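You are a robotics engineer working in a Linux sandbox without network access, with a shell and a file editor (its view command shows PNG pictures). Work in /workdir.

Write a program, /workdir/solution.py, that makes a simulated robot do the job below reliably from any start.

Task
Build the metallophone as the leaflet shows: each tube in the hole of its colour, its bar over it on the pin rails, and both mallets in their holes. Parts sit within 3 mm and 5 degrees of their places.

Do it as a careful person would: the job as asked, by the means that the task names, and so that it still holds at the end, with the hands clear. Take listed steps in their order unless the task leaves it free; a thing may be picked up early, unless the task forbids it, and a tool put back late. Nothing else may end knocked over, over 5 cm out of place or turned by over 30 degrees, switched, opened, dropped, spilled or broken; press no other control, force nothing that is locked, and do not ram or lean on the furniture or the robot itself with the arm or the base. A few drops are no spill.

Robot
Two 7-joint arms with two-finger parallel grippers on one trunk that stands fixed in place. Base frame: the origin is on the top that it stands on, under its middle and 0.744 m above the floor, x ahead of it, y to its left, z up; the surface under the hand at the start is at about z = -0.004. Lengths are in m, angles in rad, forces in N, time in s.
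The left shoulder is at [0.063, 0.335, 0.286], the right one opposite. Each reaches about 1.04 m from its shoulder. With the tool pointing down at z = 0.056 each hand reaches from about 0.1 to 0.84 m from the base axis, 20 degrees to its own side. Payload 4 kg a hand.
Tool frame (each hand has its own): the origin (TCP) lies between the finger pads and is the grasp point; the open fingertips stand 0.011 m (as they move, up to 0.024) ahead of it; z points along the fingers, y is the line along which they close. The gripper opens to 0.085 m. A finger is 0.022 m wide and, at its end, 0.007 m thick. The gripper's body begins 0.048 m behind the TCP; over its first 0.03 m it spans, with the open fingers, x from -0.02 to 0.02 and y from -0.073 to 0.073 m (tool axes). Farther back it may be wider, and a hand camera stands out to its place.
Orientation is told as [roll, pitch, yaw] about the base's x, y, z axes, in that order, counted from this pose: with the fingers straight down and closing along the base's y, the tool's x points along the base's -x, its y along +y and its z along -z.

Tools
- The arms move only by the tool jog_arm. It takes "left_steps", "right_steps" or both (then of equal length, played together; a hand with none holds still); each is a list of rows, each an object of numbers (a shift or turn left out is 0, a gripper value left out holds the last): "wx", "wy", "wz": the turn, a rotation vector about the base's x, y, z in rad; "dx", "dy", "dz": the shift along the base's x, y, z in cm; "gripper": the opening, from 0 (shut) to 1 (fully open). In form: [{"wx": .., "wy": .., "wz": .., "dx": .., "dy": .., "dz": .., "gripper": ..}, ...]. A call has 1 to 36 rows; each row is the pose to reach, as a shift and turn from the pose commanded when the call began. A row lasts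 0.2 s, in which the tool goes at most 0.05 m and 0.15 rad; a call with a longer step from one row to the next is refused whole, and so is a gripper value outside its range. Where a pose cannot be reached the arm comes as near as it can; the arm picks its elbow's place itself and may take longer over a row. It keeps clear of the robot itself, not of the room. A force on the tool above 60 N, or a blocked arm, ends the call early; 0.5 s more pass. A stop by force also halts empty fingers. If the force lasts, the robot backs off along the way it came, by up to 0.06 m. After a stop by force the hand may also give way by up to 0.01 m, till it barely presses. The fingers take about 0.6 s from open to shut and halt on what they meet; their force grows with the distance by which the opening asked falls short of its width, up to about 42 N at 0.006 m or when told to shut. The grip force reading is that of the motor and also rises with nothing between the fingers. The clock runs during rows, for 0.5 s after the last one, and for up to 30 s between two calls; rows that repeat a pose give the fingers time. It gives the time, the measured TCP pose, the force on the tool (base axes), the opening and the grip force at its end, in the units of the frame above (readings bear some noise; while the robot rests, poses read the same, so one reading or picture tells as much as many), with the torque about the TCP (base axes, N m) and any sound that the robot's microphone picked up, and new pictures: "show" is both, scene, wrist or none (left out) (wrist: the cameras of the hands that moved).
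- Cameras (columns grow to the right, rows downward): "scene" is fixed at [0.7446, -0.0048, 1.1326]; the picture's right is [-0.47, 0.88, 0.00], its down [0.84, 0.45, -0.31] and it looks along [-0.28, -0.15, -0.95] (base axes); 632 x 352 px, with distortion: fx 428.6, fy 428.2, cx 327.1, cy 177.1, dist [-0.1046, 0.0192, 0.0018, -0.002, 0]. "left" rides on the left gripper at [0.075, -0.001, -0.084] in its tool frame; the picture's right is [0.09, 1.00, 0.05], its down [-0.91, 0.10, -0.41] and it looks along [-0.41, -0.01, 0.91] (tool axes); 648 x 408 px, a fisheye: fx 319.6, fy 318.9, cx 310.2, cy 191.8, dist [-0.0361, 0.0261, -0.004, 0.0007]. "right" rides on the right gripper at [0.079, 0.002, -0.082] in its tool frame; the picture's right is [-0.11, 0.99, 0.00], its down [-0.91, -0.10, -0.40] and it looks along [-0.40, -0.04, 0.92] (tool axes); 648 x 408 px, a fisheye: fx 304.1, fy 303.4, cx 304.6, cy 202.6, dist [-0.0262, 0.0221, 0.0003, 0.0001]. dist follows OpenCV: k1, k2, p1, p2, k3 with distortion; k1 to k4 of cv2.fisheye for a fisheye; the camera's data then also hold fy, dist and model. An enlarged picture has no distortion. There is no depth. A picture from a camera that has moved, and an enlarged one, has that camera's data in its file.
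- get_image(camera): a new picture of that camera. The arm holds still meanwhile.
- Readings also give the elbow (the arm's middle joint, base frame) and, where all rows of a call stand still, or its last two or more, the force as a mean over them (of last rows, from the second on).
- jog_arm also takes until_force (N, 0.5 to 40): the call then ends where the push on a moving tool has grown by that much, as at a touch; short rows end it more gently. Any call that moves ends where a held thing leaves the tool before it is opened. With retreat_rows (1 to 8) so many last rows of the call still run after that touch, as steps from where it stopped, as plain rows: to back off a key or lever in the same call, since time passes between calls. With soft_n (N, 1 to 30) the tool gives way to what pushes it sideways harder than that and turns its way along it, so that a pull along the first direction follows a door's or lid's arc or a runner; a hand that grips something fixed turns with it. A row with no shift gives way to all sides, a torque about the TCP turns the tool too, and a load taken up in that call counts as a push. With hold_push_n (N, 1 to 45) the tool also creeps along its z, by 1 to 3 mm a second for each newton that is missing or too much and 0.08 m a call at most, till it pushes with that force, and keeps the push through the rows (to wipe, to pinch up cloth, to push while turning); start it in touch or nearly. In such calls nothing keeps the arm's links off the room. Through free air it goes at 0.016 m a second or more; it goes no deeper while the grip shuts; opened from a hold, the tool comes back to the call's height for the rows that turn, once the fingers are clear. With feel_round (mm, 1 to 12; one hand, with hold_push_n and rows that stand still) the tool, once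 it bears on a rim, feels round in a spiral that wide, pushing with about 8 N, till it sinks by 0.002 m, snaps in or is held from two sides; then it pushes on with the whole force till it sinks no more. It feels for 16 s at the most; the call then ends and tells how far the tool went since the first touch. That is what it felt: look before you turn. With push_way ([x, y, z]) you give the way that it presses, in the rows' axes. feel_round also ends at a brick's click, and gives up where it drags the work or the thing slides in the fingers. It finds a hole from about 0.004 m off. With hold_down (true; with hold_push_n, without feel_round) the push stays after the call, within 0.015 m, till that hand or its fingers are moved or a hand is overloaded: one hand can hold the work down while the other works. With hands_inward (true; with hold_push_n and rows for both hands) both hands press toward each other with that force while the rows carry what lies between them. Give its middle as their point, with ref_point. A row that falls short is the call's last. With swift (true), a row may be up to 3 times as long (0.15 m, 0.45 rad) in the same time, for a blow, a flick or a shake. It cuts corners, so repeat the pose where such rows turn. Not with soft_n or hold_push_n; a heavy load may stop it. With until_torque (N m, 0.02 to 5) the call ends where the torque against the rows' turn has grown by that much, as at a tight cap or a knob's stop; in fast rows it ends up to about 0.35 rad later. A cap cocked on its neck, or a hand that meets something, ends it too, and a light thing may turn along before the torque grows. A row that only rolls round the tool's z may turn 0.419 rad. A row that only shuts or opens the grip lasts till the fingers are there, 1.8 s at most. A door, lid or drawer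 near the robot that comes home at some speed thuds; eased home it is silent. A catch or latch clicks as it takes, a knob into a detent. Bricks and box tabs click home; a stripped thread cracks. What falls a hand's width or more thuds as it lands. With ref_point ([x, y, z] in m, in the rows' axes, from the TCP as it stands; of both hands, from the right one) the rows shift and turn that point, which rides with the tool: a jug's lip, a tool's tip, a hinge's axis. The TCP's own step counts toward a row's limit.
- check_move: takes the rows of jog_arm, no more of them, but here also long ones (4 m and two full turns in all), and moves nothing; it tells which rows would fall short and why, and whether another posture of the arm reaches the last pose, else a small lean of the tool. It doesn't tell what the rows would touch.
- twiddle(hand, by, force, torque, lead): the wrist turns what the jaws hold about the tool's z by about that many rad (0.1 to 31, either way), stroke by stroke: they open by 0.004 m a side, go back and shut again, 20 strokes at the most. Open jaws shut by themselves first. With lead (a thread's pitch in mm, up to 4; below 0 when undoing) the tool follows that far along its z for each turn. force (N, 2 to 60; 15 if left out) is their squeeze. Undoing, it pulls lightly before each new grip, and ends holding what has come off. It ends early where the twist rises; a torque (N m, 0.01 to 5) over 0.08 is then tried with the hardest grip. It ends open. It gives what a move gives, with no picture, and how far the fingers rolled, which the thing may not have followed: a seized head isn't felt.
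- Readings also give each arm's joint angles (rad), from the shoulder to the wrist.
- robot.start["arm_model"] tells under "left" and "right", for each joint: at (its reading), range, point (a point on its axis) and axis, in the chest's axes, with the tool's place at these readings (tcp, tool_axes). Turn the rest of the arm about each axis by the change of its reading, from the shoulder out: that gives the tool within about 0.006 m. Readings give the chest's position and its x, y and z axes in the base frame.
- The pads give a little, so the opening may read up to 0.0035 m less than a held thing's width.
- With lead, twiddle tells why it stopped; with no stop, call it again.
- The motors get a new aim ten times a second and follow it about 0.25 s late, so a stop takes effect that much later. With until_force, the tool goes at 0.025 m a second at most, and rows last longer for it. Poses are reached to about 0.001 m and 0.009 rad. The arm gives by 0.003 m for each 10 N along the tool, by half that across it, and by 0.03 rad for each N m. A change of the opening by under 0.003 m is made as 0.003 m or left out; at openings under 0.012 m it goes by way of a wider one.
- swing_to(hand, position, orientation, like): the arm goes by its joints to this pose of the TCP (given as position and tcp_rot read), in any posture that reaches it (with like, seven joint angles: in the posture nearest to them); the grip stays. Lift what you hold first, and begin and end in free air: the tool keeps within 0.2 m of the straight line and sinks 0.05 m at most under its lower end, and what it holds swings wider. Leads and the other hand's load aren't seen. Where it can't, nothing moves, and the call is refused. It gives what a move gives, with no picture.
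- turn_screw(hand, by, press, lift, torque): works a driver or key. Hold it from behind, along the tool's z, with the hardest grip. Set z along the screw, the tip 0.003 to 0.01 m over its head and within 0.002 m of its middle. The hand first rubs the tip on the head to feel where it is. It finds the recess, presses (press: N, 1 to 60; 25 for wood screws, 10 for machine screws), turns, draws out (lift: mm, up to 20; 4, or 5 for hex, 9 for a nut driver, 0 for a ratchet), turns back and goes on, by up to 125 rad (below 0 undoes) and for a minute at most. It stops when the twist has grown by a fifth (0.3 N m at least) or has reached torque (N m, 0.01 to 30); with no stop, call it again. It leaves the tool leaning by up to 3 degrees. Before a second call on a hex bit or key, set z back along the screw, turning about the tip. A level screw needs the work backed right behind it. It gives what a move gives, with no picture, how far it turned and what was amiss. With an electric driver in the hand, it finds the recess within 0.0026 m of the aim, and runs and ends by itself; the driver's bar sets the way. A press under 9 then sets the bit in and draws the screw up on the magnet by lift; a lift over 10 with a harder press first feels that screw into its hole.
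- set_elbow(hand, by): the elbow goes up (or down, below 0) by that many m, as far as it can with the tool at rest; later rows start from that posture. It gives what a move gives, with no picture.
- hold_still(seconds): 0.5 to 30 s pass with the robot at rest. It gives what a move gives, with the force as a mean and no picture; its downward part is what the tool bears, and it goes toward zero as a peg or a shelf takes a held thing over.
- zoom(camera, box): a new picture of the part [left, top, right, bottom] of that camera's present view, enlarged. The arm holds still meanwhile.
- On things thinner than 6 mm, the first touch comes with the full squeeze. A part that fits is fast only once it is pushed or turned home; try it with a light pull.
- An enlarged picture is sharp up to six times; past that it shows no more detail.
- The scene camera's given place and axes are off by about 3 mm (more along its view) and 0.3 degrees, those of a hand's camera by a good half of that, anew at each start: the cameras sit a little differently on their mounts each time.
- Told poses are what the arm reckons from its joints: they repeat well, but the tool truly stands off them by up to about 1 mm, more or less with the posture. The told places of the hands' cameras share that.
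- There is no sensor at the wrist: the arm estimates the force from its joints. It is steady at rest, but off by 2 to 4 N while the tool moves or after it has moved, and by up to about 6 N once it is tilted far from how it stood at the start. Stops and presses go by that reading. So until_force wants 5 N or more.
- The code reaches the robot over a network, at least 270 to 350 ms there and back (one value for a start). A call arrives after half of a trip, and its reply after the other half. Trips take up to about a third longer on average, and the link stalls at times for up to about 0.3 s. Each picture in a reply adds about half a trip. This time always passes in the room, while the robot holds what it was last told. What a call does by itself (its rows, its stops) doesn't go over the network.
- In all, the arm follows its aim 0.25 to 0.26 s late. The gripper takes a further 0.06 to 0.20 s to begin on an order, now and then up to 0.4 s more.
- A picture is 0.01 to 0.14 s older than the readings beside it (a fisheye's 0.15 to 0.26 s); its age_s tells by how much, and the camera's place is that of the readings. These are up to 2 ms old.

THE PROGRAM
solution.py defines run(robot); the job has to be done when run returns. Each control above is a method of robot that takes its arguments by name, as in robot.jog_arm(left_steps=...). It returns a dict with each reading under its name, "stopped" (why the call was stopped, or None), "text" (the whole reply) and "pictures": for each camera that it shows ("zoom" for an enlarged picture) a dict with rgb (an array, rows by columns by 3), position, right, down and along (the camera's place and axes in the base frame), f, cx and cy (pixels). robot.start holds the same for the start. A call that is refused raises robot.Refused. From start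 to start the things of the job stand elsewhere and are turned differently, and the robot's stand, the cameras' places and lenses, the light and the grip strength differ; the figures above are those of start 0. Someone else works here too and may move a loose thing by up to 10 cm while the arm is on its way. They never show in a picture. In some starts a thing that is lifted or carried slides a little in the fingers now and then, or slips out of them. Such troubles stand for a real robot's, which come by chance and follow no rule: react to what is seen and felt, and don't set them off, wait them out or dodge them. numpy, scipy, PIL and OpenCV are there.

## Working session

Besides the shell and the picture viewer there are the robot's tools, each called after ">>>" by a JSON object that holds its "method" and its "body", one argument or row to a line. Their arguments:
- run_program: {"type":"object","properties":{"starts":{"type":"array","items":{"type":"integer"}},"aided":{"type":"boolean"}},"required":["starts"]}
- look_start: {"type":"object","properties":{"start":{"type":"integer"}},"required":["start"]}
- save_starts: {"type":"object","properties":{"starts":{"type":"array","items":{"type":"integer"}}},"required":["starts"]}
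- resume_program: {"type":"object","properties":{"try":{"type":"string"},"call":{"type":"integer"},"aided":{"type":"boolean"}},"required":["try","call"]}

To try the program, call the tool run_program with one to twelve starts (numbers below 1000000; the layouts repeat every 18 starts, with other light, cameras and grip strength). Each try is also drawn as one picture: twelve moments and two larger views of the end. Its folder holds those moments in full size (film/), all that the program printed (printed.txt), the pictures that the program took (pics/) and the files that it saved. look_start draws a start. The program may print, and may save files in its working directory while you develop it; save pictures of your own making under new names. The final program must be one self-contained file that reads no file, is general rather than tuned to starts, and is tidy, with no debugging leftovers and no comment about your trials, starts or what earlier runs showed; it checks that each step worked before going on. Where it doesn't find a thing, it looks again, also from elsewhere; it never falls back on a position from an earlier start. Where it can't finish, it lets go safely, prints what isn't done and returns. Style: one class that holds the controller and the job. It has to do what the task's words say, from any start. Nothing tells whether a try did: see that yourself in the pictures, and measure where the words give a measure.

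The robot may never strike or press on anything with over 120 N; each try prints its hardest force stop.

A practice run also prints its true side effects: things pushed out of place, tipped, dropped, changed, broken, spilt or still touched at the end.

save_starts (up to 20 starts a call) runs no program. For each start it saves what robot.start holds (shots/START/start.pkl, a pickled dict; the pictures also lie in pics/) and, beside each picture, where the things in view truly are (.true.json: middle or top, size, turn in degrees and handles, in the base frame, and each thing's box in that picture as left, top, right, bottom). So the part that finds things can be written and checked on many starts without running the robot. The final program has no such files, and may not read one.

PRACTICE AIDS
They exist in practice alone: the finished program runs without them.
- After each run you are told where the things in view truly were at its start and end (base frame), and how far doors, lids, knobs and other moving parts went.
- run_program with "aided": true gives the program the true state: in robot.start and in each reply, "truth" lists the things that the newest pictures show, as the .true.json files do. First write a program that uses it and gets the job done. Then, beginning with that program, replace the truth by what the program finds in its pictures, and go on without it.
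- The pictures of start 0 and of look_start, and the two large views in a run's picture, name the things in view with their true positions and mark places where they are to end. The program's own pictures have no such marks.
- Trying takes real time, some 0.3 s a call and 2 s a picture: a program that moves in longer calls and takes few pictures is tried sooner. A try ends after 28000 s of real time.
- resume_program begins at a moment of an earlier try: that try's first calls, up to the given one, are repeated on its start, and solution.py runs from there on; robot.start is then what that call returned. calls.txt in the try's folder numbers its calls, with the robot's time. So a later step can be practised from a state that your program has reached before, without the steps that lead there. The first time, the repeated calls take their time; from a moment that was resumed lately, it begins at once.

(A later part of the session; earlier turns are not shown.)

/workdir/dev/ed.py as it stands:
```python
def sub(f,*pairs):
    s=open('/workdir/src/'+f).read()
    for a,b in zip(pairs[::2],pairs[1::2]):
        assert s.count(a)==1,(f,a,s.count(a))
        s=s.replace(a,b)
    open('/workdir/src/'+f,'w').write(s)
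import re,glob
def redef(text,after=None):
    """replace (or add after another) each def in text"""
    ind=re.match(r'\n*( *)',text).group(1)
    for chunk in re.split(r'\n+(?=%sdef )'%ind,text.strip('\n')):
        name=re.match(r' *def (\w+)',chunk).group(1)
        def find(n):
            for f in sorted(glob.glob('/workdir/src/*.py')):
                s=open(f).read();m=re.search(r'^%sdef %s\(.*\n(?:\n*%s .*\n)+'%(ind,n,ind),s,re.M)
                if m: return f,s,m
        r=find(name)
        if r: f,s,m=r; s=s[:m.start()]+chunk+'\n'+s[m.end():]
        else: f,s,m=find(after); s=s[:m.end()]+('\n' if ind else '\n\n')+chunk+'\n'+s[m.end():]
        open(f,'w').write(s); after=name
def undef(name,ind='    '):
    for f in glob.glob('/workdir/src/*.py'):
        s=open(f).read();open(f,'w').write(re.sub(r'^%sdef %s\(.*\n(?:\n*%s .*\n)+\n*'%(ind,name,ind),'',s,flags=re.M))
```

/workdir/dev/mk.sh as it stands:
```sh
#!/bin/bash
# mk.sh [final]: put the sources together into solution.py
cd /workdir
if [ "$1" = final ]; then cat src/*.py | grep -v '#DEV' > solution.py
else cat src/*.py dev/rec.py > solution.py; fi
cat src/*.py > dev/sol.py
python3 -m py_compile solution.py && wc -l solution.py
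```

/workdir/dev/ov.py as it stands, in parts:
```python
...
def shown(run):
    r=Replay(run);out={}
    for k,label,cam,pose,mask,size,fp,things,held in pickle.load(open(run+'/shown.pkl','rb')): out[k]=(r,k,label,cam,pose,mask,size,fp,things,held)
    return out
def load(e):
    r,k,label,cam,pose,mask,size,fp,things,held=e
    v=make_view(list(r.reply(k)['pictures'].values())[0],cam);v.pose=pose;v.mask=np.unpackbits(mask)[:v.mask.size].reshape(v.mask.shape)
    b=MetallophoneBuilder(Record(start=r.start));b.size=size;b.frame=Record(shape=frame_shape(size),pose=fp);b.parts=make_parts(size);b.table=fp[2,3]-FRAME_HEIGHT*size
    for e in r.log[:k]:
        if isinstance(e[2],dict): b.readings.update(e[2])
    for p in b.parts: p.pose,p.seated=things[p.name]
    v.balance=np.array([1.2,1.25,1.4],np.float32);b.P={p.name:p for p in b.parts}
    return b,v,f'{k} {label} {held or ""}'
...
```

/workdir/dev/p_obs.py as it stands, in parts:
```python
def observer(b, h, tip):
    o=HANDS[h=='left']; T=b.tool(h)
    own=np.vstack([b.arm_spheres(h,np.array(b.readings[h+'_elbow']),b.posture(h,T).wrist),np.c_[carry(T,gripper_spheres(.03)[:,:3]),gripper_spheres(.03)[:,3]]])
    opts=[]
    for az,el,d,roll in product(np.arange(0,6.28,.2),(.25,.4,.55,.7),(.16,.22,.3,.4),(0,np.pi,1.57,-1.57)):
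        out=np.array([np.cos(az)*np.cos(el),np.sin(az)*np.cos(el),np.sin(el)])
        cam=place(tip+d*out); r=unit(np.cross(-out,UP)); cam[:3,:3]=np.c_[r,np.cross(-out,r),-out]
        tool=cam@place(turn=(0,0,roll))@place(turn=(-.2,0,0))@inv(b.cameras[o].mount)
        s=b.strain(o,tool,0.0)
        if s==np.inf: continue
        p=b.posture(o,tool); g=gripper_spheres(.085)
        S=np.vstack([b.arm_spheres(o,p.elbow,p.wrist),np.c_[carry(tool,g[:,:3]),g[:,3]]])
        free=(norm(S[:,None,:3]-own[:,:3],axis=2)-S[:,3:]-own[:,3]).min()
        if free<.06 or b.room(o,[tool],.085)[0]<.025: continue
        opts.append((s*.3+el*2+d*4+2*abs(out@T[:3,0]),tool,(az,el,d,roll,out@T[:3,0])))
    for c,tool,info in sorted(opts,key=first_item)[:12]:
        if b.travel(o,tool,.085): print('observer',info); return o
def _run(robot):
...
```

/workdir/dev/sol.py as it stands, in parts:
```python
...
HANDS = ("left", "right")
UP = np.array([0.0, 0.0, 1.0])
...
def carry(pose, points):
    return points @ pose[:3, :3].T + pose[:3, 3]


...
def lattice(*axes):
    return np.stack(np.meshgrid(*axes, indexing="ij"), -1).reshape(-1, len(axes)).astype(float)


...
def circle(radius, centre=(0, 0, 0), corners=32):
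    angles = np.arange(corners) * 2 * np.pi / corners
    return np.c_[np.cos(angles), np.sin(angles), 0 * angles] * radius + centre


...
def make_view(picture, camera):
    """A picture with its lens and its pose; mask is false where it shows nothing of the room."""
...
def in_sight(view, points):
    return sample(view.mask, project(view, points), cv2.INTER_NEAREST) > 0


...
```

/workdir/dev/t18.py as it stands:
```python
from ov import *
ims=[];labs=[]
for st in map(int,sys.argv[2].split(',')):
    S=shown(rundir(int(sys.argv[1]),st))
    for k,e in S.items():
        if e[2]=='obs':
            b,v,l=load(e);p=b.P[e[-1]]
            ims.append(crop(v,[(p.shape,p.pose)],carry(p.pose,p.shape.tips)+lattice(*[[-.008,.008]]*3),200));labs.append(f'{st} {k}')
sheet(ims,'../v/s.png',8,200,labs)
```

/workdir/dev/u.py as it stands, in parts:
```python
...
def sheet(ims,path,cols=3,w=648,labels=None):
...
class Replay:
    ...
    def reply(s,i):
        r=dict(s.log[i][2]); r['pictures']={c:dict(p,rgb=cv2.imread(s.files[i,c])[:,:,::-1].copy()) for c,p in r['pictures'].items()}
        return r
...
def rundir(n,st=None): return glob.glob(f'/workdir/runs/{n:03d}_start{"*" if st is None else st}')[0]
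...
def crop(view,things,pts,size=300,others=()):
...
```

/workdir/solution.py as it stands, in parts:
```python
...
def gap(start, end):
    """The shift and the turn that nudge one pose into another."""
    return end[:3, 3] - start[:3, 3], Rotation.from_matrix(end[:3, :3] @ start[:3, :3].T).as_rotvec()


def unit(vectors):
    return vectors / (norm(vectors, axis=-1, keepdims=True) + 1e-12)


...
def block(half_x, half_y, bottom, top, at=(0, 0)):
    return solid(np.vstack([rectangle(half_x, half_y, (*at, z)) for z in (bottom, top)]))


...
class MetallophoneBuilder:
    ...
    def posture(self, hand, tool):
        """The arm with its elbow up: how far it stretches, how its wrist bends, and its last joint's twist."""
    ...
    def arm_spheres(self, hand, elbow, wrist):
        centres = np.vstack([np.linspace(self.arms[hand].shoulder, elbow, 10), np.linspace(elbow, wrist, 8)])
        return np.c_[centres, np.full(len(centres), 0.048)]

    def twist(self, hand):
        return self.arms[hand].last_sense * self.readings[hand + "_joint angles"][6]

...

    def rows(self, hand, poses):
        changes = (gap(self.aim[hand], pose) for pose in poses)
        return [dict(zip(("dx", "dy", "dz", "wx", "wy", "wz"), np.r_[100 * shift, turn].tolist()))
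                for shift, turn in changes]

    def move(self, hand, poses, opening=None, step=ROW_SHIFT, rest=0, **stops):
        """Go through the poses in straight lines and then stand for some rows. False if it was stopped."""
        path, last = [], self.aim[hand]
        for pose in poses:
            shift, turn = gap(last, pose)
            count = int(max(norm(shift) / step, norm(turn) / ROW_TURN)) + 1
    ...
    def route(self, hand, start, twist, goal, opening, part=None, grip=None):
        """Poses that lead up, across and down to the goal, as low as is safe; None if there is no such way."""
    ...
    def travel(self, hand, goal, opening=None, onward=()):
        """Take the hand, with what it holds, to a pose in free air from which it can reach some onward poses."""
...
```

```bash
cd /workdir && for s in 0 17; do grep -A40 'observer' runs/013_start$s/printed.txt | cut -c1-150 | head -14; done;  grep -m2 'check left' runs/013_start0/printed.txt
```

```text
observer (np.float64(0.4), 0.25, 0.16, -1.57, np.float64(0.38115594565794897))
   lean -161 -350 -161 0.59 0.0 [ 0.2 -0.2  0.1]
   held 0.26 [1.3, -0.4, -7.8] [-8, -278, 0]
   lean 310 307 308 0.42 0.27 [ 0.2 -0.2  0.1]
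   held 0.69 [3.0, -0.1, -3.7] [6, 18, -5]
   frame 0.82 [-0.4, 0.5, 0.4] [0, 0, 0]
it has turned in the fingers
   lean -5 199 281 0.55 0.26 [ 0.7 -0.7 -0.1]
   held 0.70 [-0.0, -0.0, 0.1] [-4, -28, -3]
   frame 0.82 [-0.0, 0.1, 0.1] [0, 0, 0]
it has turned in the fingers
   lean -3 210 303 0.55 0.24 [ 0.8 -0.8 -0.2]
   held 0.71 [0.0, -0.0, -0.0] [5, 28, 2]
   frame 0.83 [0.0, -0.0, 0.0] [0, 0, 0]
observer (np.float64(5.800000000000001), 0.25, 0.16, 3.141592653589793, np.float64(-0.21500500641943285))
   lean -1 -3 -1 1.68 0.99 [1.1 0.8 1.3]
   held 0.87 [0.5, -0.5, -0.6] [3, -7, -6]
   lean 0 -3 0 1.71 0.99 [1.2 0.7 1.2]
   held 0.87 [0.1, -0.0, -0.1] [0, 0, -6]
   frame 0.87 [-0.4, 0.5, 0.3] [0, 0, -1]
it has turned in the fingers
   lean 0 2 0 1.87 0.99 [1.4 0.3 0.9]
   held 0.88 [-0.0, 0.0, 0.0] [0, 0, -5]
   frame 0.87 [-0.0, 0.0, 0.1] [0, 0, 0]
it has turned in the fingers
   lean 0 4 0 1.84 0.99 [1.4 0.2 0.8]
   held 0.88 [-0.1, -0.0, 0.1] [0, 0, -4]
   frame 0.87 [-0.1, 0.1, 0.1] [0, 0, 0]
   !! check left hand would fall short: row 13, 14, 15, 16, 17, 18, 19, 20, 21, 22, 23, 24, 25 (row 13: joint 6, 7 at its end (1 is at the shoulder); short by 0.013 m and 2.531 rad; another posture of the arm reaches the last pose)
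   !! check left hand would fall short: row 14, 15, 16, 17, 18, 19, 20, 21, 22 (row 14: joint 6, 7 at its end (1 is at the shoulder); short by 0.013 m and 2.531 rad; another posture of the arm reaches the last pose)
```

View /workdir/runs/013_start17/film.png

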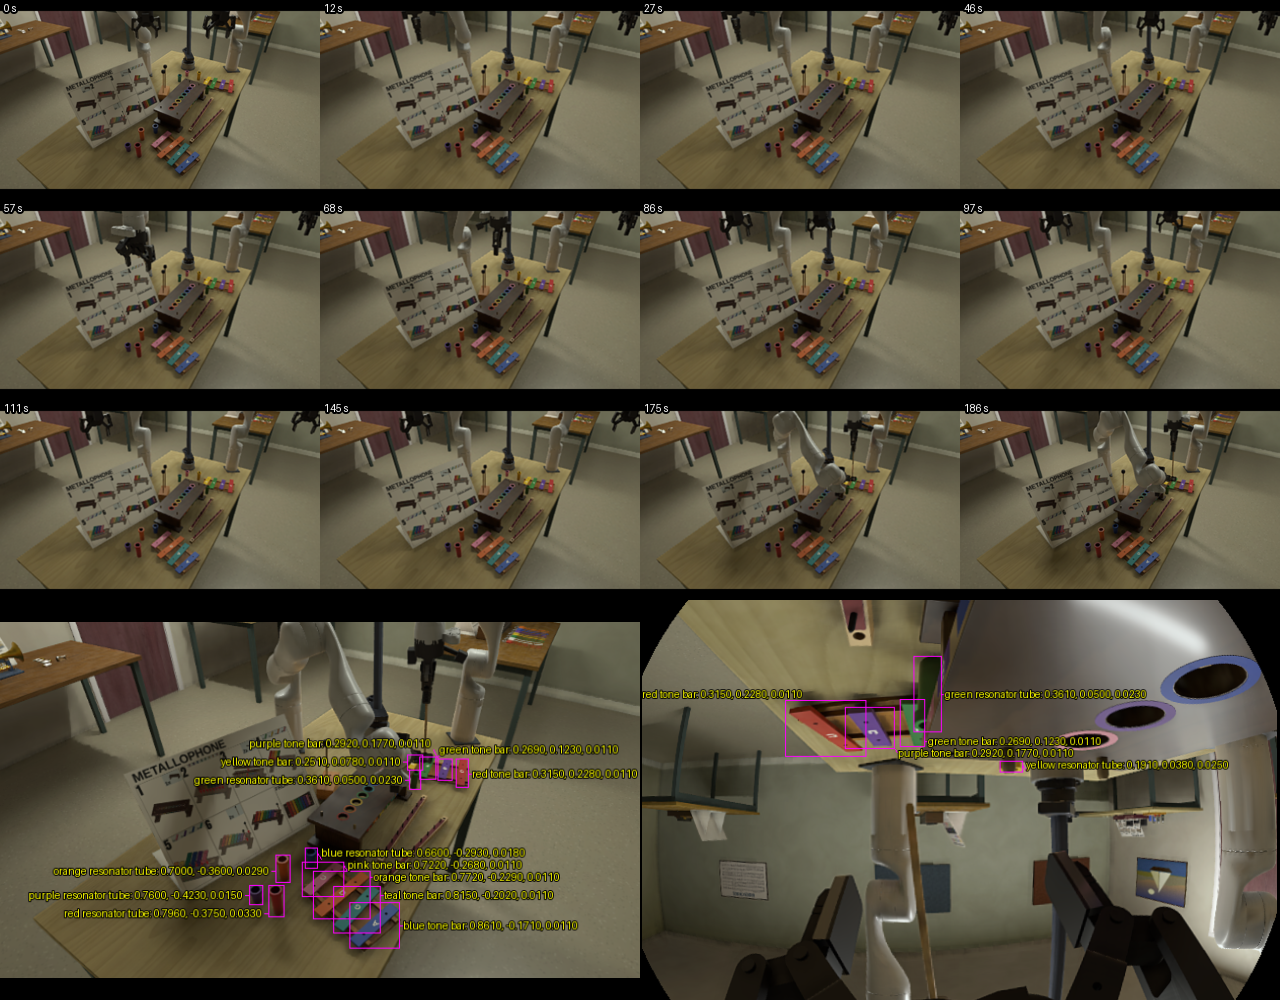

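```bash
cd /workdir/dev && python3 - <<'EOF'
from ed import *
redef('''
    def rows(self, hand, poses):
        """The poses as rows for the arm; their turns run on smoothly past half a turn."""
        rows, last = [], np.zeros(3)
        for pose in poses:
            shift, turn = gap(self.aim[hand], pose)
            last = min((turn, turn - 2 * np.pi * unit(turn)), key=lambda same: norm(same - last))
            rows.append(dict(zip(("dx", "dy", "dz", "wx", "wy", "wz"), np.r_[100 * shift, last].tolist())))
        return rows
''')
s=open('p_obs.py').read()
s=s.replace("    for c,tool,info in sorted(opts,key=first_item)[:12]:\n        if b.travel(o,tool,.085): print('observer',info); return o",
"""    b.furniture.append(([block(r+.03,r+.03,z-r-.03,z+r+.03,(x,y)) for x,y,z,r in own if r>.02],np.eye(4)))
    for c,tool,info in sorted(opts,key=first_item)[:60]:
        path=b.route(o,b.aim[o],b.twist(o),tool,.085)
        if not path: continue
        ps=[b.posture(o,t) for t in path]; S=np.vstack([b.arm_spheres(o,p.elbow,p.wrist) for p in ps])
        if (norm(S[:,None,:3]-own[:,:3],axis=2)-S[:,3:]-own[:,3]).min()<.04: continue
        if b.travel(o,tool,.085): print('observer',info); b.furniture.pop(); return o""")
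s=s.replace("el*2+d*4+2*","el*2+d*1+2*")
open('p_obs.py','w').write(s)
EOF
cd .. && dev/mk.sh && cat dev/p_obs.py >> solution.py
```

```text
1620 solution.py
```

>>> {"method": "run_program", "body": {
  "starts": [0,17]
}}

```text
start 0: the program ran to its end; ended at 332 s after 237 calls; force stops 0; side effects: wg mallet0 is still touched; picture: runs/014_start0/film.png
truly, at the start (base frame, m): red resonator tube middle [0.521, -0.355, 0.037], turned 132.0 degrees; red tone bar middle [0.139, 0.148, 0.011], turned -147.0 degrees; orange resonator tube middle [0.072, 0.057, 0.032], turned 102.0 degrees; orange tone bar middle [0.292, 0.245, 0.011], turned -150.0 degrees; yellow resonator tube middle [0.601, -0.414, 0.028], turned 108.0 degrees; yellow tone bar middle [0.731, -0.352, 0.011], turned -120.0 degrees; green resonator tube middle [0.559, -0.311, 0.026], turned 99.0 degrees; green tone bar middle [0.774, -0.309, 0.011], turned 55.0 degrees; teal resonator tube middle [0.137, -0.118, 0.023], turned 106.0 degrees; teal tone bar middle [0.192, 0.177, 0.011], turned -153.0 degrees; blue resonator tube middle [0.142, 0.019, 0.02], turned 104.0 degrees; blue tone bar middle [0.246, 0.211, 0.011], turned -163.0 degrees; purple resonator tube middle [0.195, -0.054, 0.017], turned 119.0 degrees; purple tone bar middle [0.816, -0.261, 0.011], turned 36.0 degrees; pink resonator tube middle [0.666, -0.508, 0.016], turned 125.0 degrees; pink tone bar middle [0.692, -0.394, 0.011], turned 49.0 degrees
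truly, at the end (base frame, m): red resonator tube middle [0.521, -0.355, 0.037], turned 132.0 degrees; red tone bar middle [0.139, 0.148, 0.011], turned -147.0 degrees; orange resonator tube middle [0.072, 0.057, 0.032], turned 102.0 degrees; orange tone bar middle [0.292, 0.245, 0.011], turned -150.0 degrees; yellow resonator tube middle [0.601, -0.414, 0.028], turned 108.0 degrees; yellow tone bar middle [0.731, -0.352, 0.011], turned -120.0 degrees; green resonator tube middle [0.559, -0.311, 0.026], turned 99.0 degrees; green tone bar middle [0.774, -0.309, 0.011], turned 55.0 degrees; teal resonator tube middle [0.137, -0.118, 0.023], turned 106.0 degrees; teal tone bar middle [0.192, 0.177, 0.011], turned -153.0 degrees; blue resonator tube middle [0.142, 0.019, 0.02], turned 104.0 degrees; blue tone bar middle [0.246, 0.211, 0.011], turned -163.0 degrees; purple resonator tube middle [0.195, -0.054, 0.017], turned 119.0 degrees; purple tone bar middle [0.816, -0.261, 0.011], turned 36.0 degrees; pink resonator tube middle [0.666, -0.508, 0.016], turned 125.0 degrees; pink tone bar middle [0.692, -0.394, 0.011], turned 49.0 degrees

start 17: the program ran to its end; ended at 319 s after 221 calls; force stops 0; side effects: wg mallet0 is still touched; picture: runs/014_start17/film.png
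truly, at the start (base frame, m): red resonator tube middle [0.796, -0.375, 0.033], turned 147.0 degrees; red tone bar middle [0.315, 0.228, 0.011], turned 65.0 degrees; orange resonator tube middle [0.7, -0.36, 0.029], turned 167.0 degrees; orange tone bar middle [0.772, -0.229, 0.011], turned 39.0 degrees; yellow resonator tube middle [0.191, 0.038, 0.025], turned 128.0 degrees; yellow tone bar middle [0.251, 0.078, 0.011], turned 56.0 degrees; green resonator tube middle [0.361, 0.05, 0.023], turned 150.0 degrees; green tone bar middle [0.269, 0.123, 0.011], turned -120.0 degrees; teal resonator tube middle [0.2, -0.099, 0.021], turned 138.0 degrees; teal tone bar middle [0.815, -0.202, 0.011], turned -135.0 degrees; blue resonator tube middle [0.66, -0.293, 0.018], turned 136.0 degrees; blue tone bar middle [0.861, -0.171, 0.011], turned -142.0 degrees; purple resonator tube middle [0.76, -0.423, 0.015], turned 161.0 degrees; purple tone bar middle [0.292, 0.177, 0.011], turned 61.0 degrees; pink resonator tube middle [0.13, -0.033, 0.014], turned 142.0 degrees; pink tone bar middle [0.722, -0.268, 0.011], turned -136.0 degrees
truly, at the end (base frame, m): red resonator tube middle [0.796, -0.375, 0.033], turned 147.0 degrees; red tone bar middle [0.315, 0.228, 0.011], turned 65.0 degrees; orange resonator tube middle [0.7, -0.36, 0.029], turned 167.0 degrees; orange tone bar middle [0.772, -0.229, 0.011], turned 39.0 degrees; yellow resonator tube middle [0.191, 0.038, 0.025], turned 128.0 degrees; yellow tone bar middle [0.251, 0.078, 0.011], turned 56.0 degrees; green resonator tube middle [0.361, 0.05, 0.023], turned 150.0 degrees; green tone bar middle [0.269, 0.123, 0.011], turned -120.0 degrees; teal resonator tube middle [0.2, -0.099, 0.021], turned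 138.0 degrees; teal tone bar middle [0.815, -0.202, 0.011], turned -135.0 degrees; blue resonator tube middle [0.66, -0.293, 0.018], turned 136.0 degrees; blue tone bar middle [0.861, -0.171, 0.011], turned -142.0 degrees; purple resonator tube middle [0.76, -0.423, 0.015], turned 161.0 degrees; purple tone bar middle [0.292, 0.177, 0.011], turned 61.0 degrees; pink resonator tube middle [0.13, -0.033, 0.014], turned 142.0 degrees; pink tone bar middle [0.722, -0.268, 0.011], turned -136.0 degrees
```

```bash
cd /workdir && for s in 0 17; do grep -E 'STEP|observer|!!|CRASH|Error|^it' runs/014_start$s/printed.txt | cut -c1-110; done; cd dev;  python3 t18.py 14 17
```

```text
observer (np.float64(0.8), 0.25, 0.3, 3.141592653589793, np.float64(0.6951219183242149))
STEP 93 0 0 [ 0.5  0.3 -3.4] [-0.8, -2.4, -0.3] [0.36, -0.15, -0.19] 0.0238
STEP 95 0 0.003 [0.4 0.5 0.1] [-1.1, -2.4, 0.3] [0.44, -0.21, -0.06] 0.0238
STEP 97 0 0.005 [-0.   0.4  1.4] [-1.2, -2.0, 0.3] [0.27, -0.21, -0.17] 0.0238
STEP 99 0 0.007 [-0.2  0.3  3.3] [-0.7, -1.8, 0.3] [0.34, -0.14, -0.09] 0.0238
STEP 101 0 0.009 [0.3 0.4 5.7] [-0.1, -1.4, 0.9] [0.3, -0.06, -0.13] 0.0238
STEP 103 0 0.011 [0.  0.3 5.7] [-0.4, -1.8, 4.3] [0.25, -0.02, -0.13] 0.0238
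STEP 133 1 0 [-1.7 -0.2 -2.7] [0.5, -0.9, 0.0] [0.1, 0.04, -0.27] 0.0238
STEP 135 1 0.003 [-1.4  0.2  0.9] [0.4, -0.8, 0.4] [-0.01, 0.08, -0.05] 0.0238
STEP 137 1 0.005 [-1.5  0.   2.2] [0.0, -0.6, 0.7] [-0.04, -0.02, -0.08] 0.0238
STEP 139 1 0.007 [-1.7 -0.2  3.9] [-0.1, -1.9, 0.5] [0.14, -0.11, -0.1] 0.0238
STEP 141 1 0.009 [-1.5 -0.1  6.8] [0.2, -1.9, 0.9] [0.32, 0.05, 0.0] 0.0238
STEP 143 1 0.011 [-1.8 -0.4  8.8] [0.3, -1.4, 0.9] [0.21, 0.05, -0.07] 0.0238
STEP 169 2 0 [ 1.   0.1 -3.8] [0.2, -1.2, 0.0] [0.11, -0.06, -0.14] 0.0238
STEP 171 2 0.003 [ 0.  -0.  -0.5] [-0.7, -1.7, 0.6] [0.3, -0.18, -0.1] 0.0238
STEP 173 2 0.005 [0.8 0.1 1.4] [-0.8, -1.0, 0.9] [0.18, -0.18, -0.08] 0.0238
STEP 175 2 0.007 [0.8 0.1 2.9] [-0.8, -1.2, 0.9] [0.22, -0.25, -0.11] 0.0238
STEP 177 2 0.009 [0.7 0.  4.9] [-0.2, -1.8, 1.4] [0.27, -0.11, -0.09] 0.0238
STEP 179 2 0.011 [ 1.1 -0.1  5.7] [-0.4, -2.0, 4.0] [0.23, -0.13, -0.15] 0.0238
STEP 206 3 0 [-2.2  0.  -3.3] [-0.1, -0.8, -0.7] [0.17, -0.02, -0.23] 0.0238
STEP 208 3 0.003 [-1.6  0.  -0.4] [-0.1, -1.4, 0.1] [0.19, -0.07, -0.16] 0.0238
STEP 210 3 0.005 [-1.6  0.1  1.5] [0.1, -1.3, 0.2] [0.11, -0.06, -0.16] 0.0238
STEP 212 3 0.007 [-1.6 -0.1  4. ] [0.4, -0.8, 0.3] [0.11, 0.03, -0.1] 0.0238
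STEP 214 3 0.009 [-2.6 -0.6  6.4] [0.4, -1.6, 0.0] [0.24, 0.13, -0.14] 0.0238
STEP 216 3 0.011 [-1.9 -0.1  7.3] [0.5, -2.1, 0.4] [0.35, 0.14, -0.15] 0.0238
STEP 226 4 0 [-3.2  0.2 -3.5] [0.0, -1.6, 0.6] [0.33, 0.04, -0.18] 0.0238
STEP 228 4 0.003 [-3.   0.3 -0.4] [-0.1, -1.6, 1.0] [0.22, 0.05, -0.09] 0.0238
STEP 230 4 0.005 [-3.4  0.1  1.7] [0.1, -1.5, 0.8] [0.21, 0.03, -0.06] 0.0238
STEP 232 4 0.007 [-3.2 -0.4  4.3] [-0.2, -2.0, 0.7] [0.2, -0.07, -0.04] 0.0238
STEP 234 4 0.009 [-3.1  0.2  5.6] [-0.1, -2.3, 1.2] [0.29, -0.11, -0.04] 0.0238
STEP 236 4 0.011 [-2.7 -0.3  7.9] [-0.2, -2.4, 0.8] [0.4, 0.02, -0.05] 0.0238
observer (np.float64(5.4), 0.25, 0.22, 3.141592653589793, np.float64(-0.5663060170137865))
STEP 104 0 0 [-0.2  0.2 -3.9] [0.2, -2.1, -0.2] [0.43, 0.02, -0.06] 0.0224
STEP 106 0 0.003 [-0.1  0.1 -0. ] [0.2, -2.1, 0.5] [0.38, 0.0, -0.09] 0.0224
STEP 108 0 0.005 [-0.2 -0.3  2. ] [0.8, -2.3, 0.0] [0.4, 0.0, -0.09] 0.0224
STEP 110 0 0.007 [1.6 0.2 3.1] [0.6, -0.7, 1.1] [0.18, 0.0, -0.05] 0.0224
STEP 112 0 0.009 [1.5 0.  4.3] [1.6, -1.3, 2.1] [0.25, 0.17, -0.07] 0.0224
STEP 114 0 0.011 [1.3 0.1 4.3] [1.2, -0.9, 6.4] [0.27, 0.21, -0.08] 0.0224
STEP 121 1 0 [-0.7  0.  -2.2] [0.6, -2.0, 0.1] [0.35, 0.16, 0.05] 0.0224
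STEP 123 1 0.003 [-1.  -0.2  0.9] [0.7, -1.1, 1.7] [0.29, 0.11, 0.09] 0.0224
STEP 125 1 0.005 [ 0.8 -0.5  2.8] [0.4, -1.2, 1.3] [0.22, 0.02, 0.06] 0.0224
STEP 127 1 0.007 [ 0.8 -0.   4.1] [0.3, -1.4, 1.4] [0.27, 0.01, 0.05] 0.0224
STEP 129 1 0.009 [0.3 0.1 4.5] [0.3, -1.6, 4.8] [0.33, 0.08, 0.04] 0.0224
STEP 131 1 0.011 [-2.6  0.7  4.5] [1.2, -0.9, 8.3] [0.22, 0.28, 0.1] 0.0224
STEP 169 2 0 [ 0.4  0.7 -3. ] [0.1, -0.9, -1.2] [0.2, -0.08, -0.05] 0.0224
STEP 171 2 0.003 [ 1.6  0.7 -0.4] [0.3, -1.6, 0.1] [0.27, -0.05, 0.08] 0.0224
STEP 173 2 0.005 [0.2 1.  2.4] [-0.1, 0.1, 1.0] [0.0, -0.02, 0.03] 0.0224
STEP 175 2 0.007 [0.3 1.  4.4] [1.1, -0.9, 0.9] [0.2, 0.19, 0.02] 0.0224
STEP 177 2 0.009 [0.8 1.  4.5] [-1.0, -1.4, 3.0] [0.3, -0.05, -0.07] 0.0224
STEP 179 2 0.011 [0.1 1.5 4.5] [-0.8, -2.4, 8.4] [0.33, 0.06, -0.05] 0.0224
STEP 187 3 0 [-1.9  0.  -2.5] [0.5, -0.3, 1.0] [0.06, 0.03, -0.1] 0.0224
STEP 189 3 0.003 [-1.6 -0.4  0.9] [0.4, -1.9, 0.9] [0.29, 0.05, -0.09] 0.0224
STEP 191 3 0.005 [-1.6 -0.5  1.9] [0.3, -1.9, 0.8] [0.29, 0.03, -0.1] 0.0224
STEP 193 3 0.007 [-2.9 -0.4  3.9] [-1.7, -1.5, 1.4] [0.26, -0.26, -0.07] 0.0224
STEP 195 3 0.009 [-2.3 -0.5  6.1] [-0.6, -0.2, 0.5] [0.03, -0.19, -0.06] 0.0224
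STEP 197 3 0.011 [-2.6 -0.4  7.5] [0.6, -0.8, 1.3] [0.17, 0.05, -0.04] 0.0224
STEP 210 4 0 [-2.8 -0.5 -3.2] [1.0, -2.1, 0.6] [0.35, 0.08, -0.04] 0.0224
STEP 212 4 0.003 [-2.5 -0.4  0.3] [0.5, -0.9, 0.8] [0.15, 0.04, -0.06] 0.0224
STEP 214 4 0.005 [-3.7 -0.2  2.4] [1.1, -0.8, 0.7] [0.12, 0.07, -0.01] 0.0224
STEP 216 4 0.007 [-4.2  0.2  3.9] [0.3, -0.3, 1.5] [0.05, 0.0, -0.03] 0.0224
STEP 218 4 0.009 [-4.3  0.6  4.7] [0.3, -1.1, 3.8] [0.17, 0.07, -0.07] 0.0224
STEP 220 4 0.011 [-4.2  0.7  4.5] [1.0, -1.7, 6.2] [0.21, 0.15, 0.01] 0.0224
```

View /workdir/v/s.png

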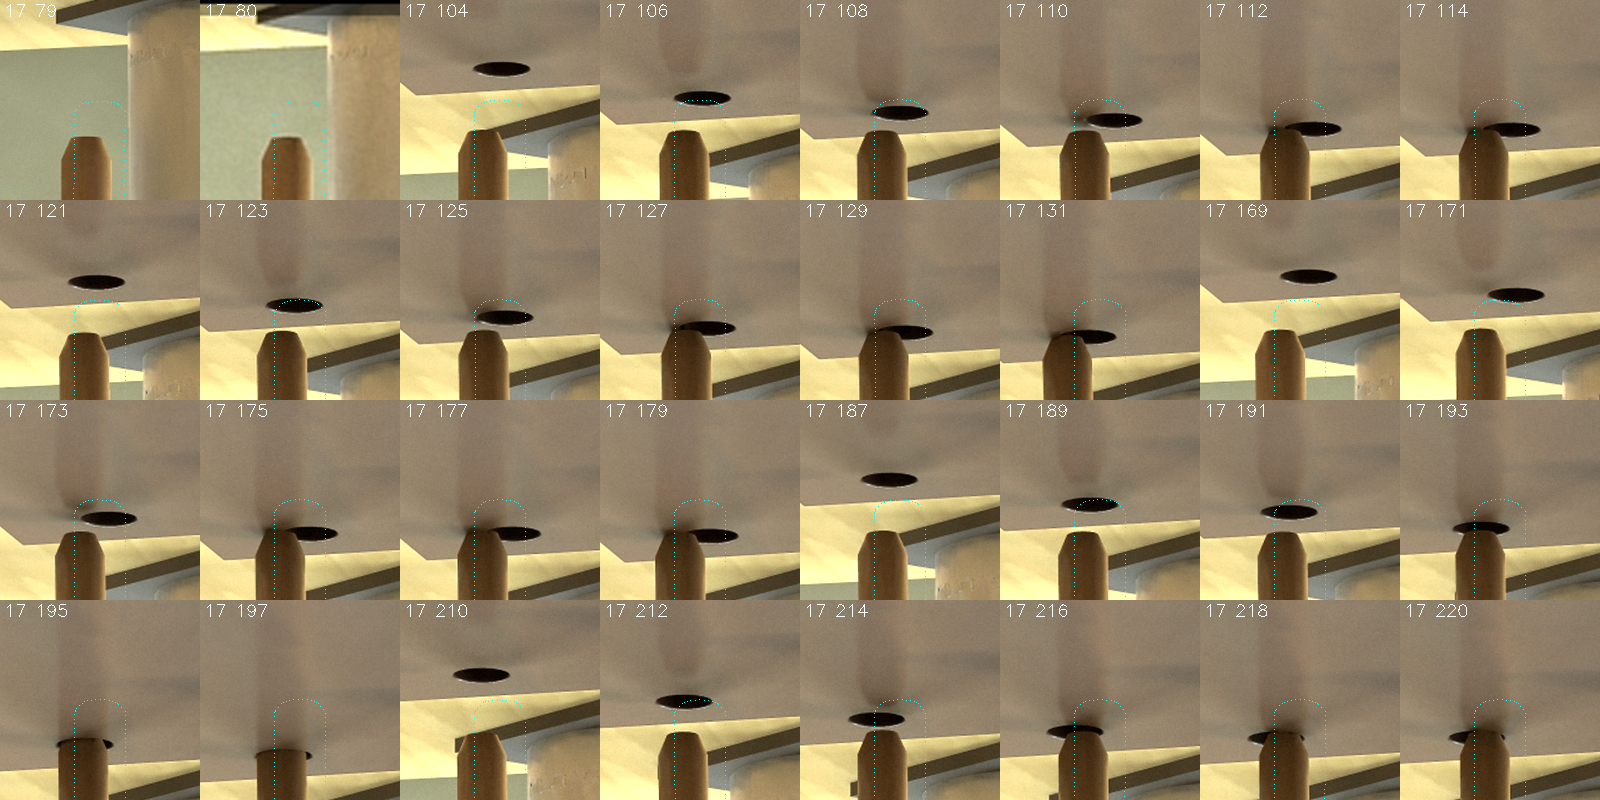

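```bash
cd /workdir/dev && cat > t19.py <<'EOF'
from ov import *
ims=[];labs=[]
for st in (0,17):
    S=shown(rundir(14,st));ks=[k for k,e in S.items() if e[2]=='obs']
    for k in ks[:3]:
        e=S[k];b,v,l=load(e);p=b.P[e[-1]]
        print(st,k,b.size,(inv(b.tool(HANDS[v.camera=='left']))@p.pose)[:3,3], b.table)
        if k==ks[1]:
            ims.append(crop(v,[(p.shape,p.pose)],p.pose[:3,3]+lattice(*[[-.02,.02]]*3),400))
        else: ims.append(crop(v,[(p.shape,p.pose),(b.frame.shape,b.frame.pose)],carry(p.pose,p.shape.tips)+UP*.003+lattice(*[[-.006,.006]]*3),400))
        labs.append(f'{st} {k}')
ims=[i if i is not None else np.zeros((400,400,3),np.uint8) for i in ims]
sheet(ims,'../v/s.png',3,400,labs)
EOF
python3 t19.py; grep -hE 'found .* mallet|^   pick|closed' ../runs/014_start*/printed.txt; grep -hE 'found .* mallet' ../runs/010_start*/printed.txt | head -30;  grep -hE 'judge .* mallet' ../runs/010_start*/printed.txt
```

```text
0 80 1.0003424792851197 [ 0.0007 -0.0001  0.0151] -0.004265817756318763
0 81 1.0003424792851197 [ 0.0007 -0.0001  0.0151] -0.004265817756318763
0 93 1.0003424792851197 [ 0.0008 -0.0003  0.0155] -0.003972509987046222
17 79 0.9389580324119956 [-0.0002 -0.0005  0.0149] -0.004632136147479662
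17 80 0.9389580324119956 [-0.0002 -0.0005  0.0149] -0.004632136147479662
17 104 0.9389580324119956 [ 0.0001 -0.0008  0.0143] -0.004290542503570388
   found first mallet (np.float64(0.7), array([0.1342, 0.162 , 0.0952]), np.float64(1.0))
   found second mallet (np.float64(0.72), array([0.0769, 0.1435, 0.0953]), np.float64(1.0))
   pick 0.69 [-0.6, -0.3, -0.1] [4, 0, -5]
   closed -0.61 [0.3, -0.0, 0.3] [3, -1, -4]
   found first mallet (np.float64(0.65), array([0.0938, 0.1703, 0.0894]), np.float64(1.0))
   found second mallet (np.float64(0.63), array([0.0376, 0.1478, 0.0893]), np.float64(1.0))
   pick 0.64 [0.4, 0.7, -0.1] [-8, 11, -2]
   closed -0.51 [-0.2, 0.6, 0.1] [-5, 1, -2]
   found first mallet (np.float64(0.72), array([0.0768, 0.1435, 0.0953]), np.float64(1.0))
   found second mallet (np.float64(0.69), array([0.1341, 0.162 , 0.0952]), np.float64(1.0))
   found first mallet (np.float64(0.66), array([0.13  , 0.1649, 0.0953]), np.float64(1.0))
   found second mallet (np.float64(0.32), array([0.4127, 0.2237, 0.0957]), np.float64(1.0))
   found second mallet (np.float64(0.32), array([0.3952, 0.2106, 0.0954]), np.float64(1.0))
   found second mallet (np.float64(0.33), array([0.4125, 0.2248, 0.0959]), np.float64(1.0))
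   found second mallet (np.float64(0.27), array([0.3602, 0.1973, 0.0961]), np.float64(1.0))
   found second mallet (np.float64(0.32), array([0.4088, 0.2204, 0.0963]), np.float64(1.0))
   found first mallet (np.float64(0.65), array([0.0817, 0.1486, 0.0954]), np.float64(1.0))
   found second mallet (np.float64(0.54), array([0.0298, 0.1825, 0.0953]), np.float64(1.0))
   found second mallet (np.float64(0.47), array([ 0.4112, -0.216 , -0.0876]), np.float64(0.04))
   found second mallet (np.float64(0.49), array([ 0.4117, -0.2172, -0.0877]), np.float64(0.04))
   found second mallet (np.float64(0.48), array([ 0.4115, -0.2166, -0.0876]), np.float64(0.04))
   found second mallet (np.float64(0.48), array([ 0.4115, -0.2168, -0.0876]), np.float64(0.04))
   found first mallet (np.float64(0.7), array([0.0958, 0.1696, 0.0934]), np.float64(1.0))
   found second mallet (np.float64(0.64), array([0.035 , 0.1674, 0.0934]), np.float64(1.0))
   found first mallet (np.float64(0.49), array([-0.0629,  0.1055, -0.0875]), np.float64(0.05))
   found first mallet (np.float64(0.46), array([-0.0615,  0.1053, -0.0873]), np.float64(0.05))
   found first mallet (np.float64(0.53), array([-0.0628,  0.105 , -0.0871]), np.float64(0.05))
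   found first mallet (np.float64(0.46), array([-0.063,  0.105, -0.087]), np.float64(0.05))
   found first mallet (np.float64(0.48), array([-0.0632,  0.105 , -0.087 ]), np.float64(0.05))
   found second mallet (np.float64(0.3), array([0.6375, 0.0133, 0.0949]), np.float64(1.0))
   found second mallet None
   found second mallet (np.float64(0.33), array([ 0.6275, -0.0025,  0.0949]), np.float64(1.0))
   found second mallet None
   found first mallet (np.float64(0.72), array([0.2045, 0.1557, 0.099 ]), np.float64(1.0))
   found second mallet (np.float64(0.67), array([0.1438, 0.1586, 0.0987]), np.float64(1.0))
   found first mallet (np.float64(0.42), array([ 0.385 ,  0.1681, -0.0911]), np.float64(0.05))
   found first mallet (np.float64(0.38), array([ 0.3709,  0.1675, -0.0907]), np.float64(0.05))
   found first mallet (np.float64(0.39), array([ 0.3824,  0.1684, -0.0904]), np.float64(0.05))
   judge first mallet off 0.7 0.79 [-0.9, -0.3, 0.0] [5, -4, 2]
   judge first mallet off 0.8 0.74 [0.3, 0.7, 0.5] [-2, 4, 0]
   judge first mallet off 2.1 0.74 [-0.5, 1.6, 0.9] [2, -6, -1]
   judge first mallet off 1.2 0.74 [0.3, -0.5, -0.7] [5, -3, 4]
   judge second mallet off 2.0 0.65 [-0.7, 1.6, 1.0] [-8, -1, -3]
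   judge second mallet off 2.8 0.70 [0.1, 1.3, -0.8] [-6, 0, 1]
   judge second mallet off 1.5 0.76 [1.2, -0.6, 1.0] [-5, 10, 2]
   judge second mallet off 1.6 0.82 [0.2, 0.1, -0.3] [9, -3, 3]
```

View /workdir/v/s.png

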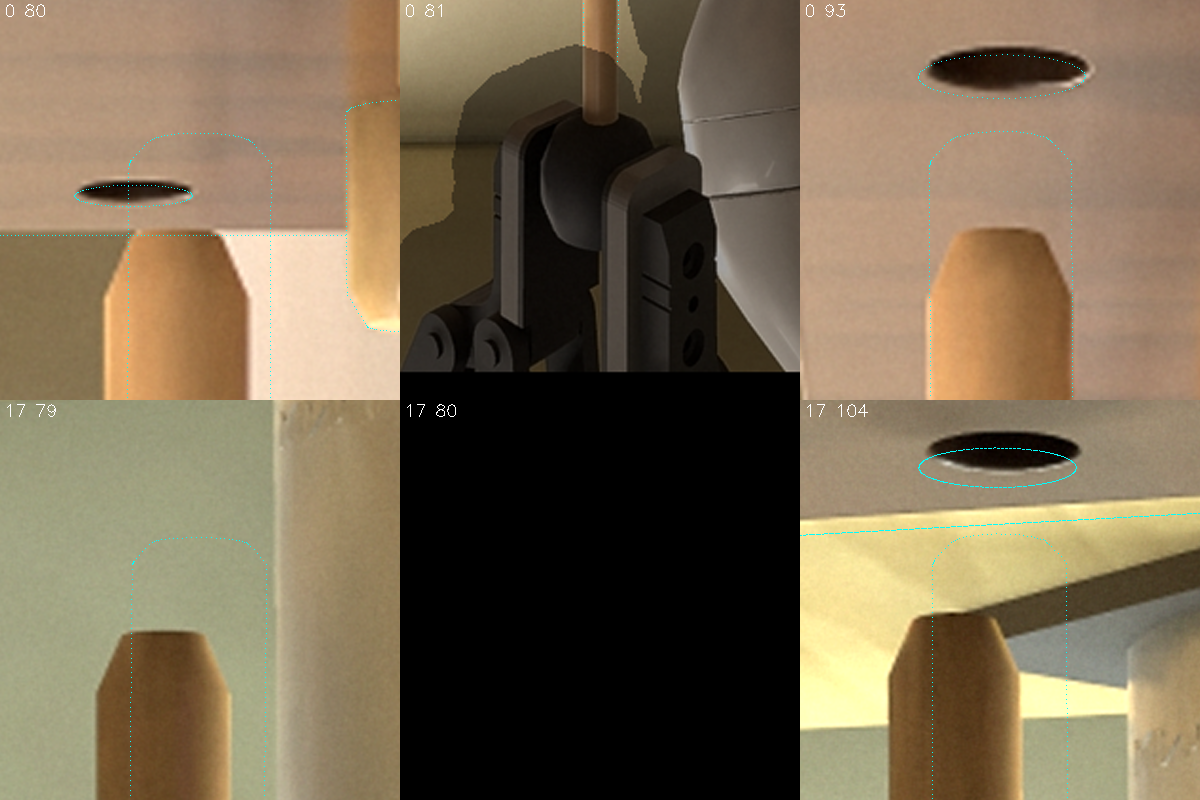

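```bash
cd /workdir/dev && grep -hE -B4 'judge .* mallet' ../runs/010_start*/printed.txt | grep -E 'short|entered'; cat > t20.py <<'EOF'
from ov import *
ims=[];labs=[]
for st in (0,5):
    S=shown(rundir(10,st));e=S[min(S)];b,v,l=load(e);r=e[0]
    err={}
    for k,x in S.items():
        if x[3] not in err: err[x[3]]=inv(make_view(list(r.reply(k)['pictures'].values())[0],x[3]).told)@x[4]
    c=[]
    for (k,cam),f in r.files.items():
        if cam in HANDS and k<min(S):
            v=make_view(r.reply(k)['pictures'][cam],cam);v.pose=v.told@err[cam]
            eye=carry(inv(b.frame.pose),v.pose[:3,3])
            for s in(1,-1):
                at=carry(b.frame.pose,np.array([[s*.16,0,-.08]]))
                if in_sight(v,at)[0]: c.append((s*eye[0],k,s,v,at))
    sh=Record(**{**vars(b.frame.shape),'drawn':b.frame.shape.solids})
    for s0 in (1,-1):
      for _,k,s,v,at in sorted([x for x in c if x[2]==s0],key=lambda x:-x[0])[:1]:
        ims.append(crop(v,[(sh,b.frame.pose)],at+circle(.09),400));labs.append(f'{st} {k} {s}')
sheet(ims,'../v/s.png',4,400,labs)
EOF
python3 t20.py; cat t9.py
```

```text
   entered [[1.5, 0.4, -8.2]] [1.7, -0.5, 1.1]
   short 0.5 drop 0.0 [1.4, 0.0, 2.3]
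   entered [[-1.5, -0.5, -8.3]] [-0.4, 0.7, -0.5]
   short 1.2 drop 0.0 [0.5, -0.7, 2.7]
   entered [[-0.1, -1.3, -8.3]] [-1.5, 0.3, -0.1]
   short 1.2 drop 0.0 [-1.0, -0.2, 4.5]
   entered [[1.5, -0.7, -7.9]] [-0.5, 0.8, 0.7]
   short 1.4 drop 0.0 [-2.3, 0.7, 3.2]
from u import *
from sol import *
import time,io,contextlib
from multiprocessing import Pool
def one(i):
    b,scene,wide,close=calibrated(i);T=truth(i);t=time.time()
    V=wide+[scene]
    with contextlib.redirect_stdout(io.StringIO()): b.balance_colours(V); b.find_leaflet(V)
    b.parts=make_parts(b.size);R=[]
    with contextlib.redirect_stdout(io.StringIO()): b.find_parts(V,b.parts,True)
    S=b.scores;r,c=linear_sum_assignment(-S);tot=S[r,c].sum()
    for k,p in enumerate(b.parts):
        nm=p.name.replace(' tube',' resonator tube').replace(' bar',' tone bar')
        if p.pose is None: print(i,'missing',p.name);continue
        e=(p.pose[:3,3]-true_pose(T[nm],b.size)[:3,3])*1000 if nm in T else np.zeros(3)
        S2=S.copy();S2[[j for j,q in enumerate(b.parts) if j==k or (nm not in T and q.kind==p.kind)],c[k]]=0
        R.append((p.name,S[k,c[k]],tot-S2[linear_sum_assignment(-S2)].sum(),e,(inv(b.frame.pose)@p.pose)[:2,3].round(3)))
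    s=f'{i} t={time.time()-t:.0f}'
    for k in ('tube','bar'):
        r=[x for x in R if k in x[0]];w=min(r,key=lambda x:x[2])
        s+=f' | {k} min {min(x[1] for x in r):.2f} margin {w[0]} {w[2]:.2f} err {np.abs([x[3] for x in r]).max(0).round(1)}'
    s+='\n     '+' '.join(f'{x[0][-4:]} {x[1]:.2f}/{x[2]:.2f} {x[4]}' for x in R if 'rail' in x[0] or 'mallet' in x[0])
    print(s)
    b.furnish();b.robot=None;pickle.dump(b,open(f'world{i}.pkl','wb'))
Pool(2).map(one,SURVEYS)
```

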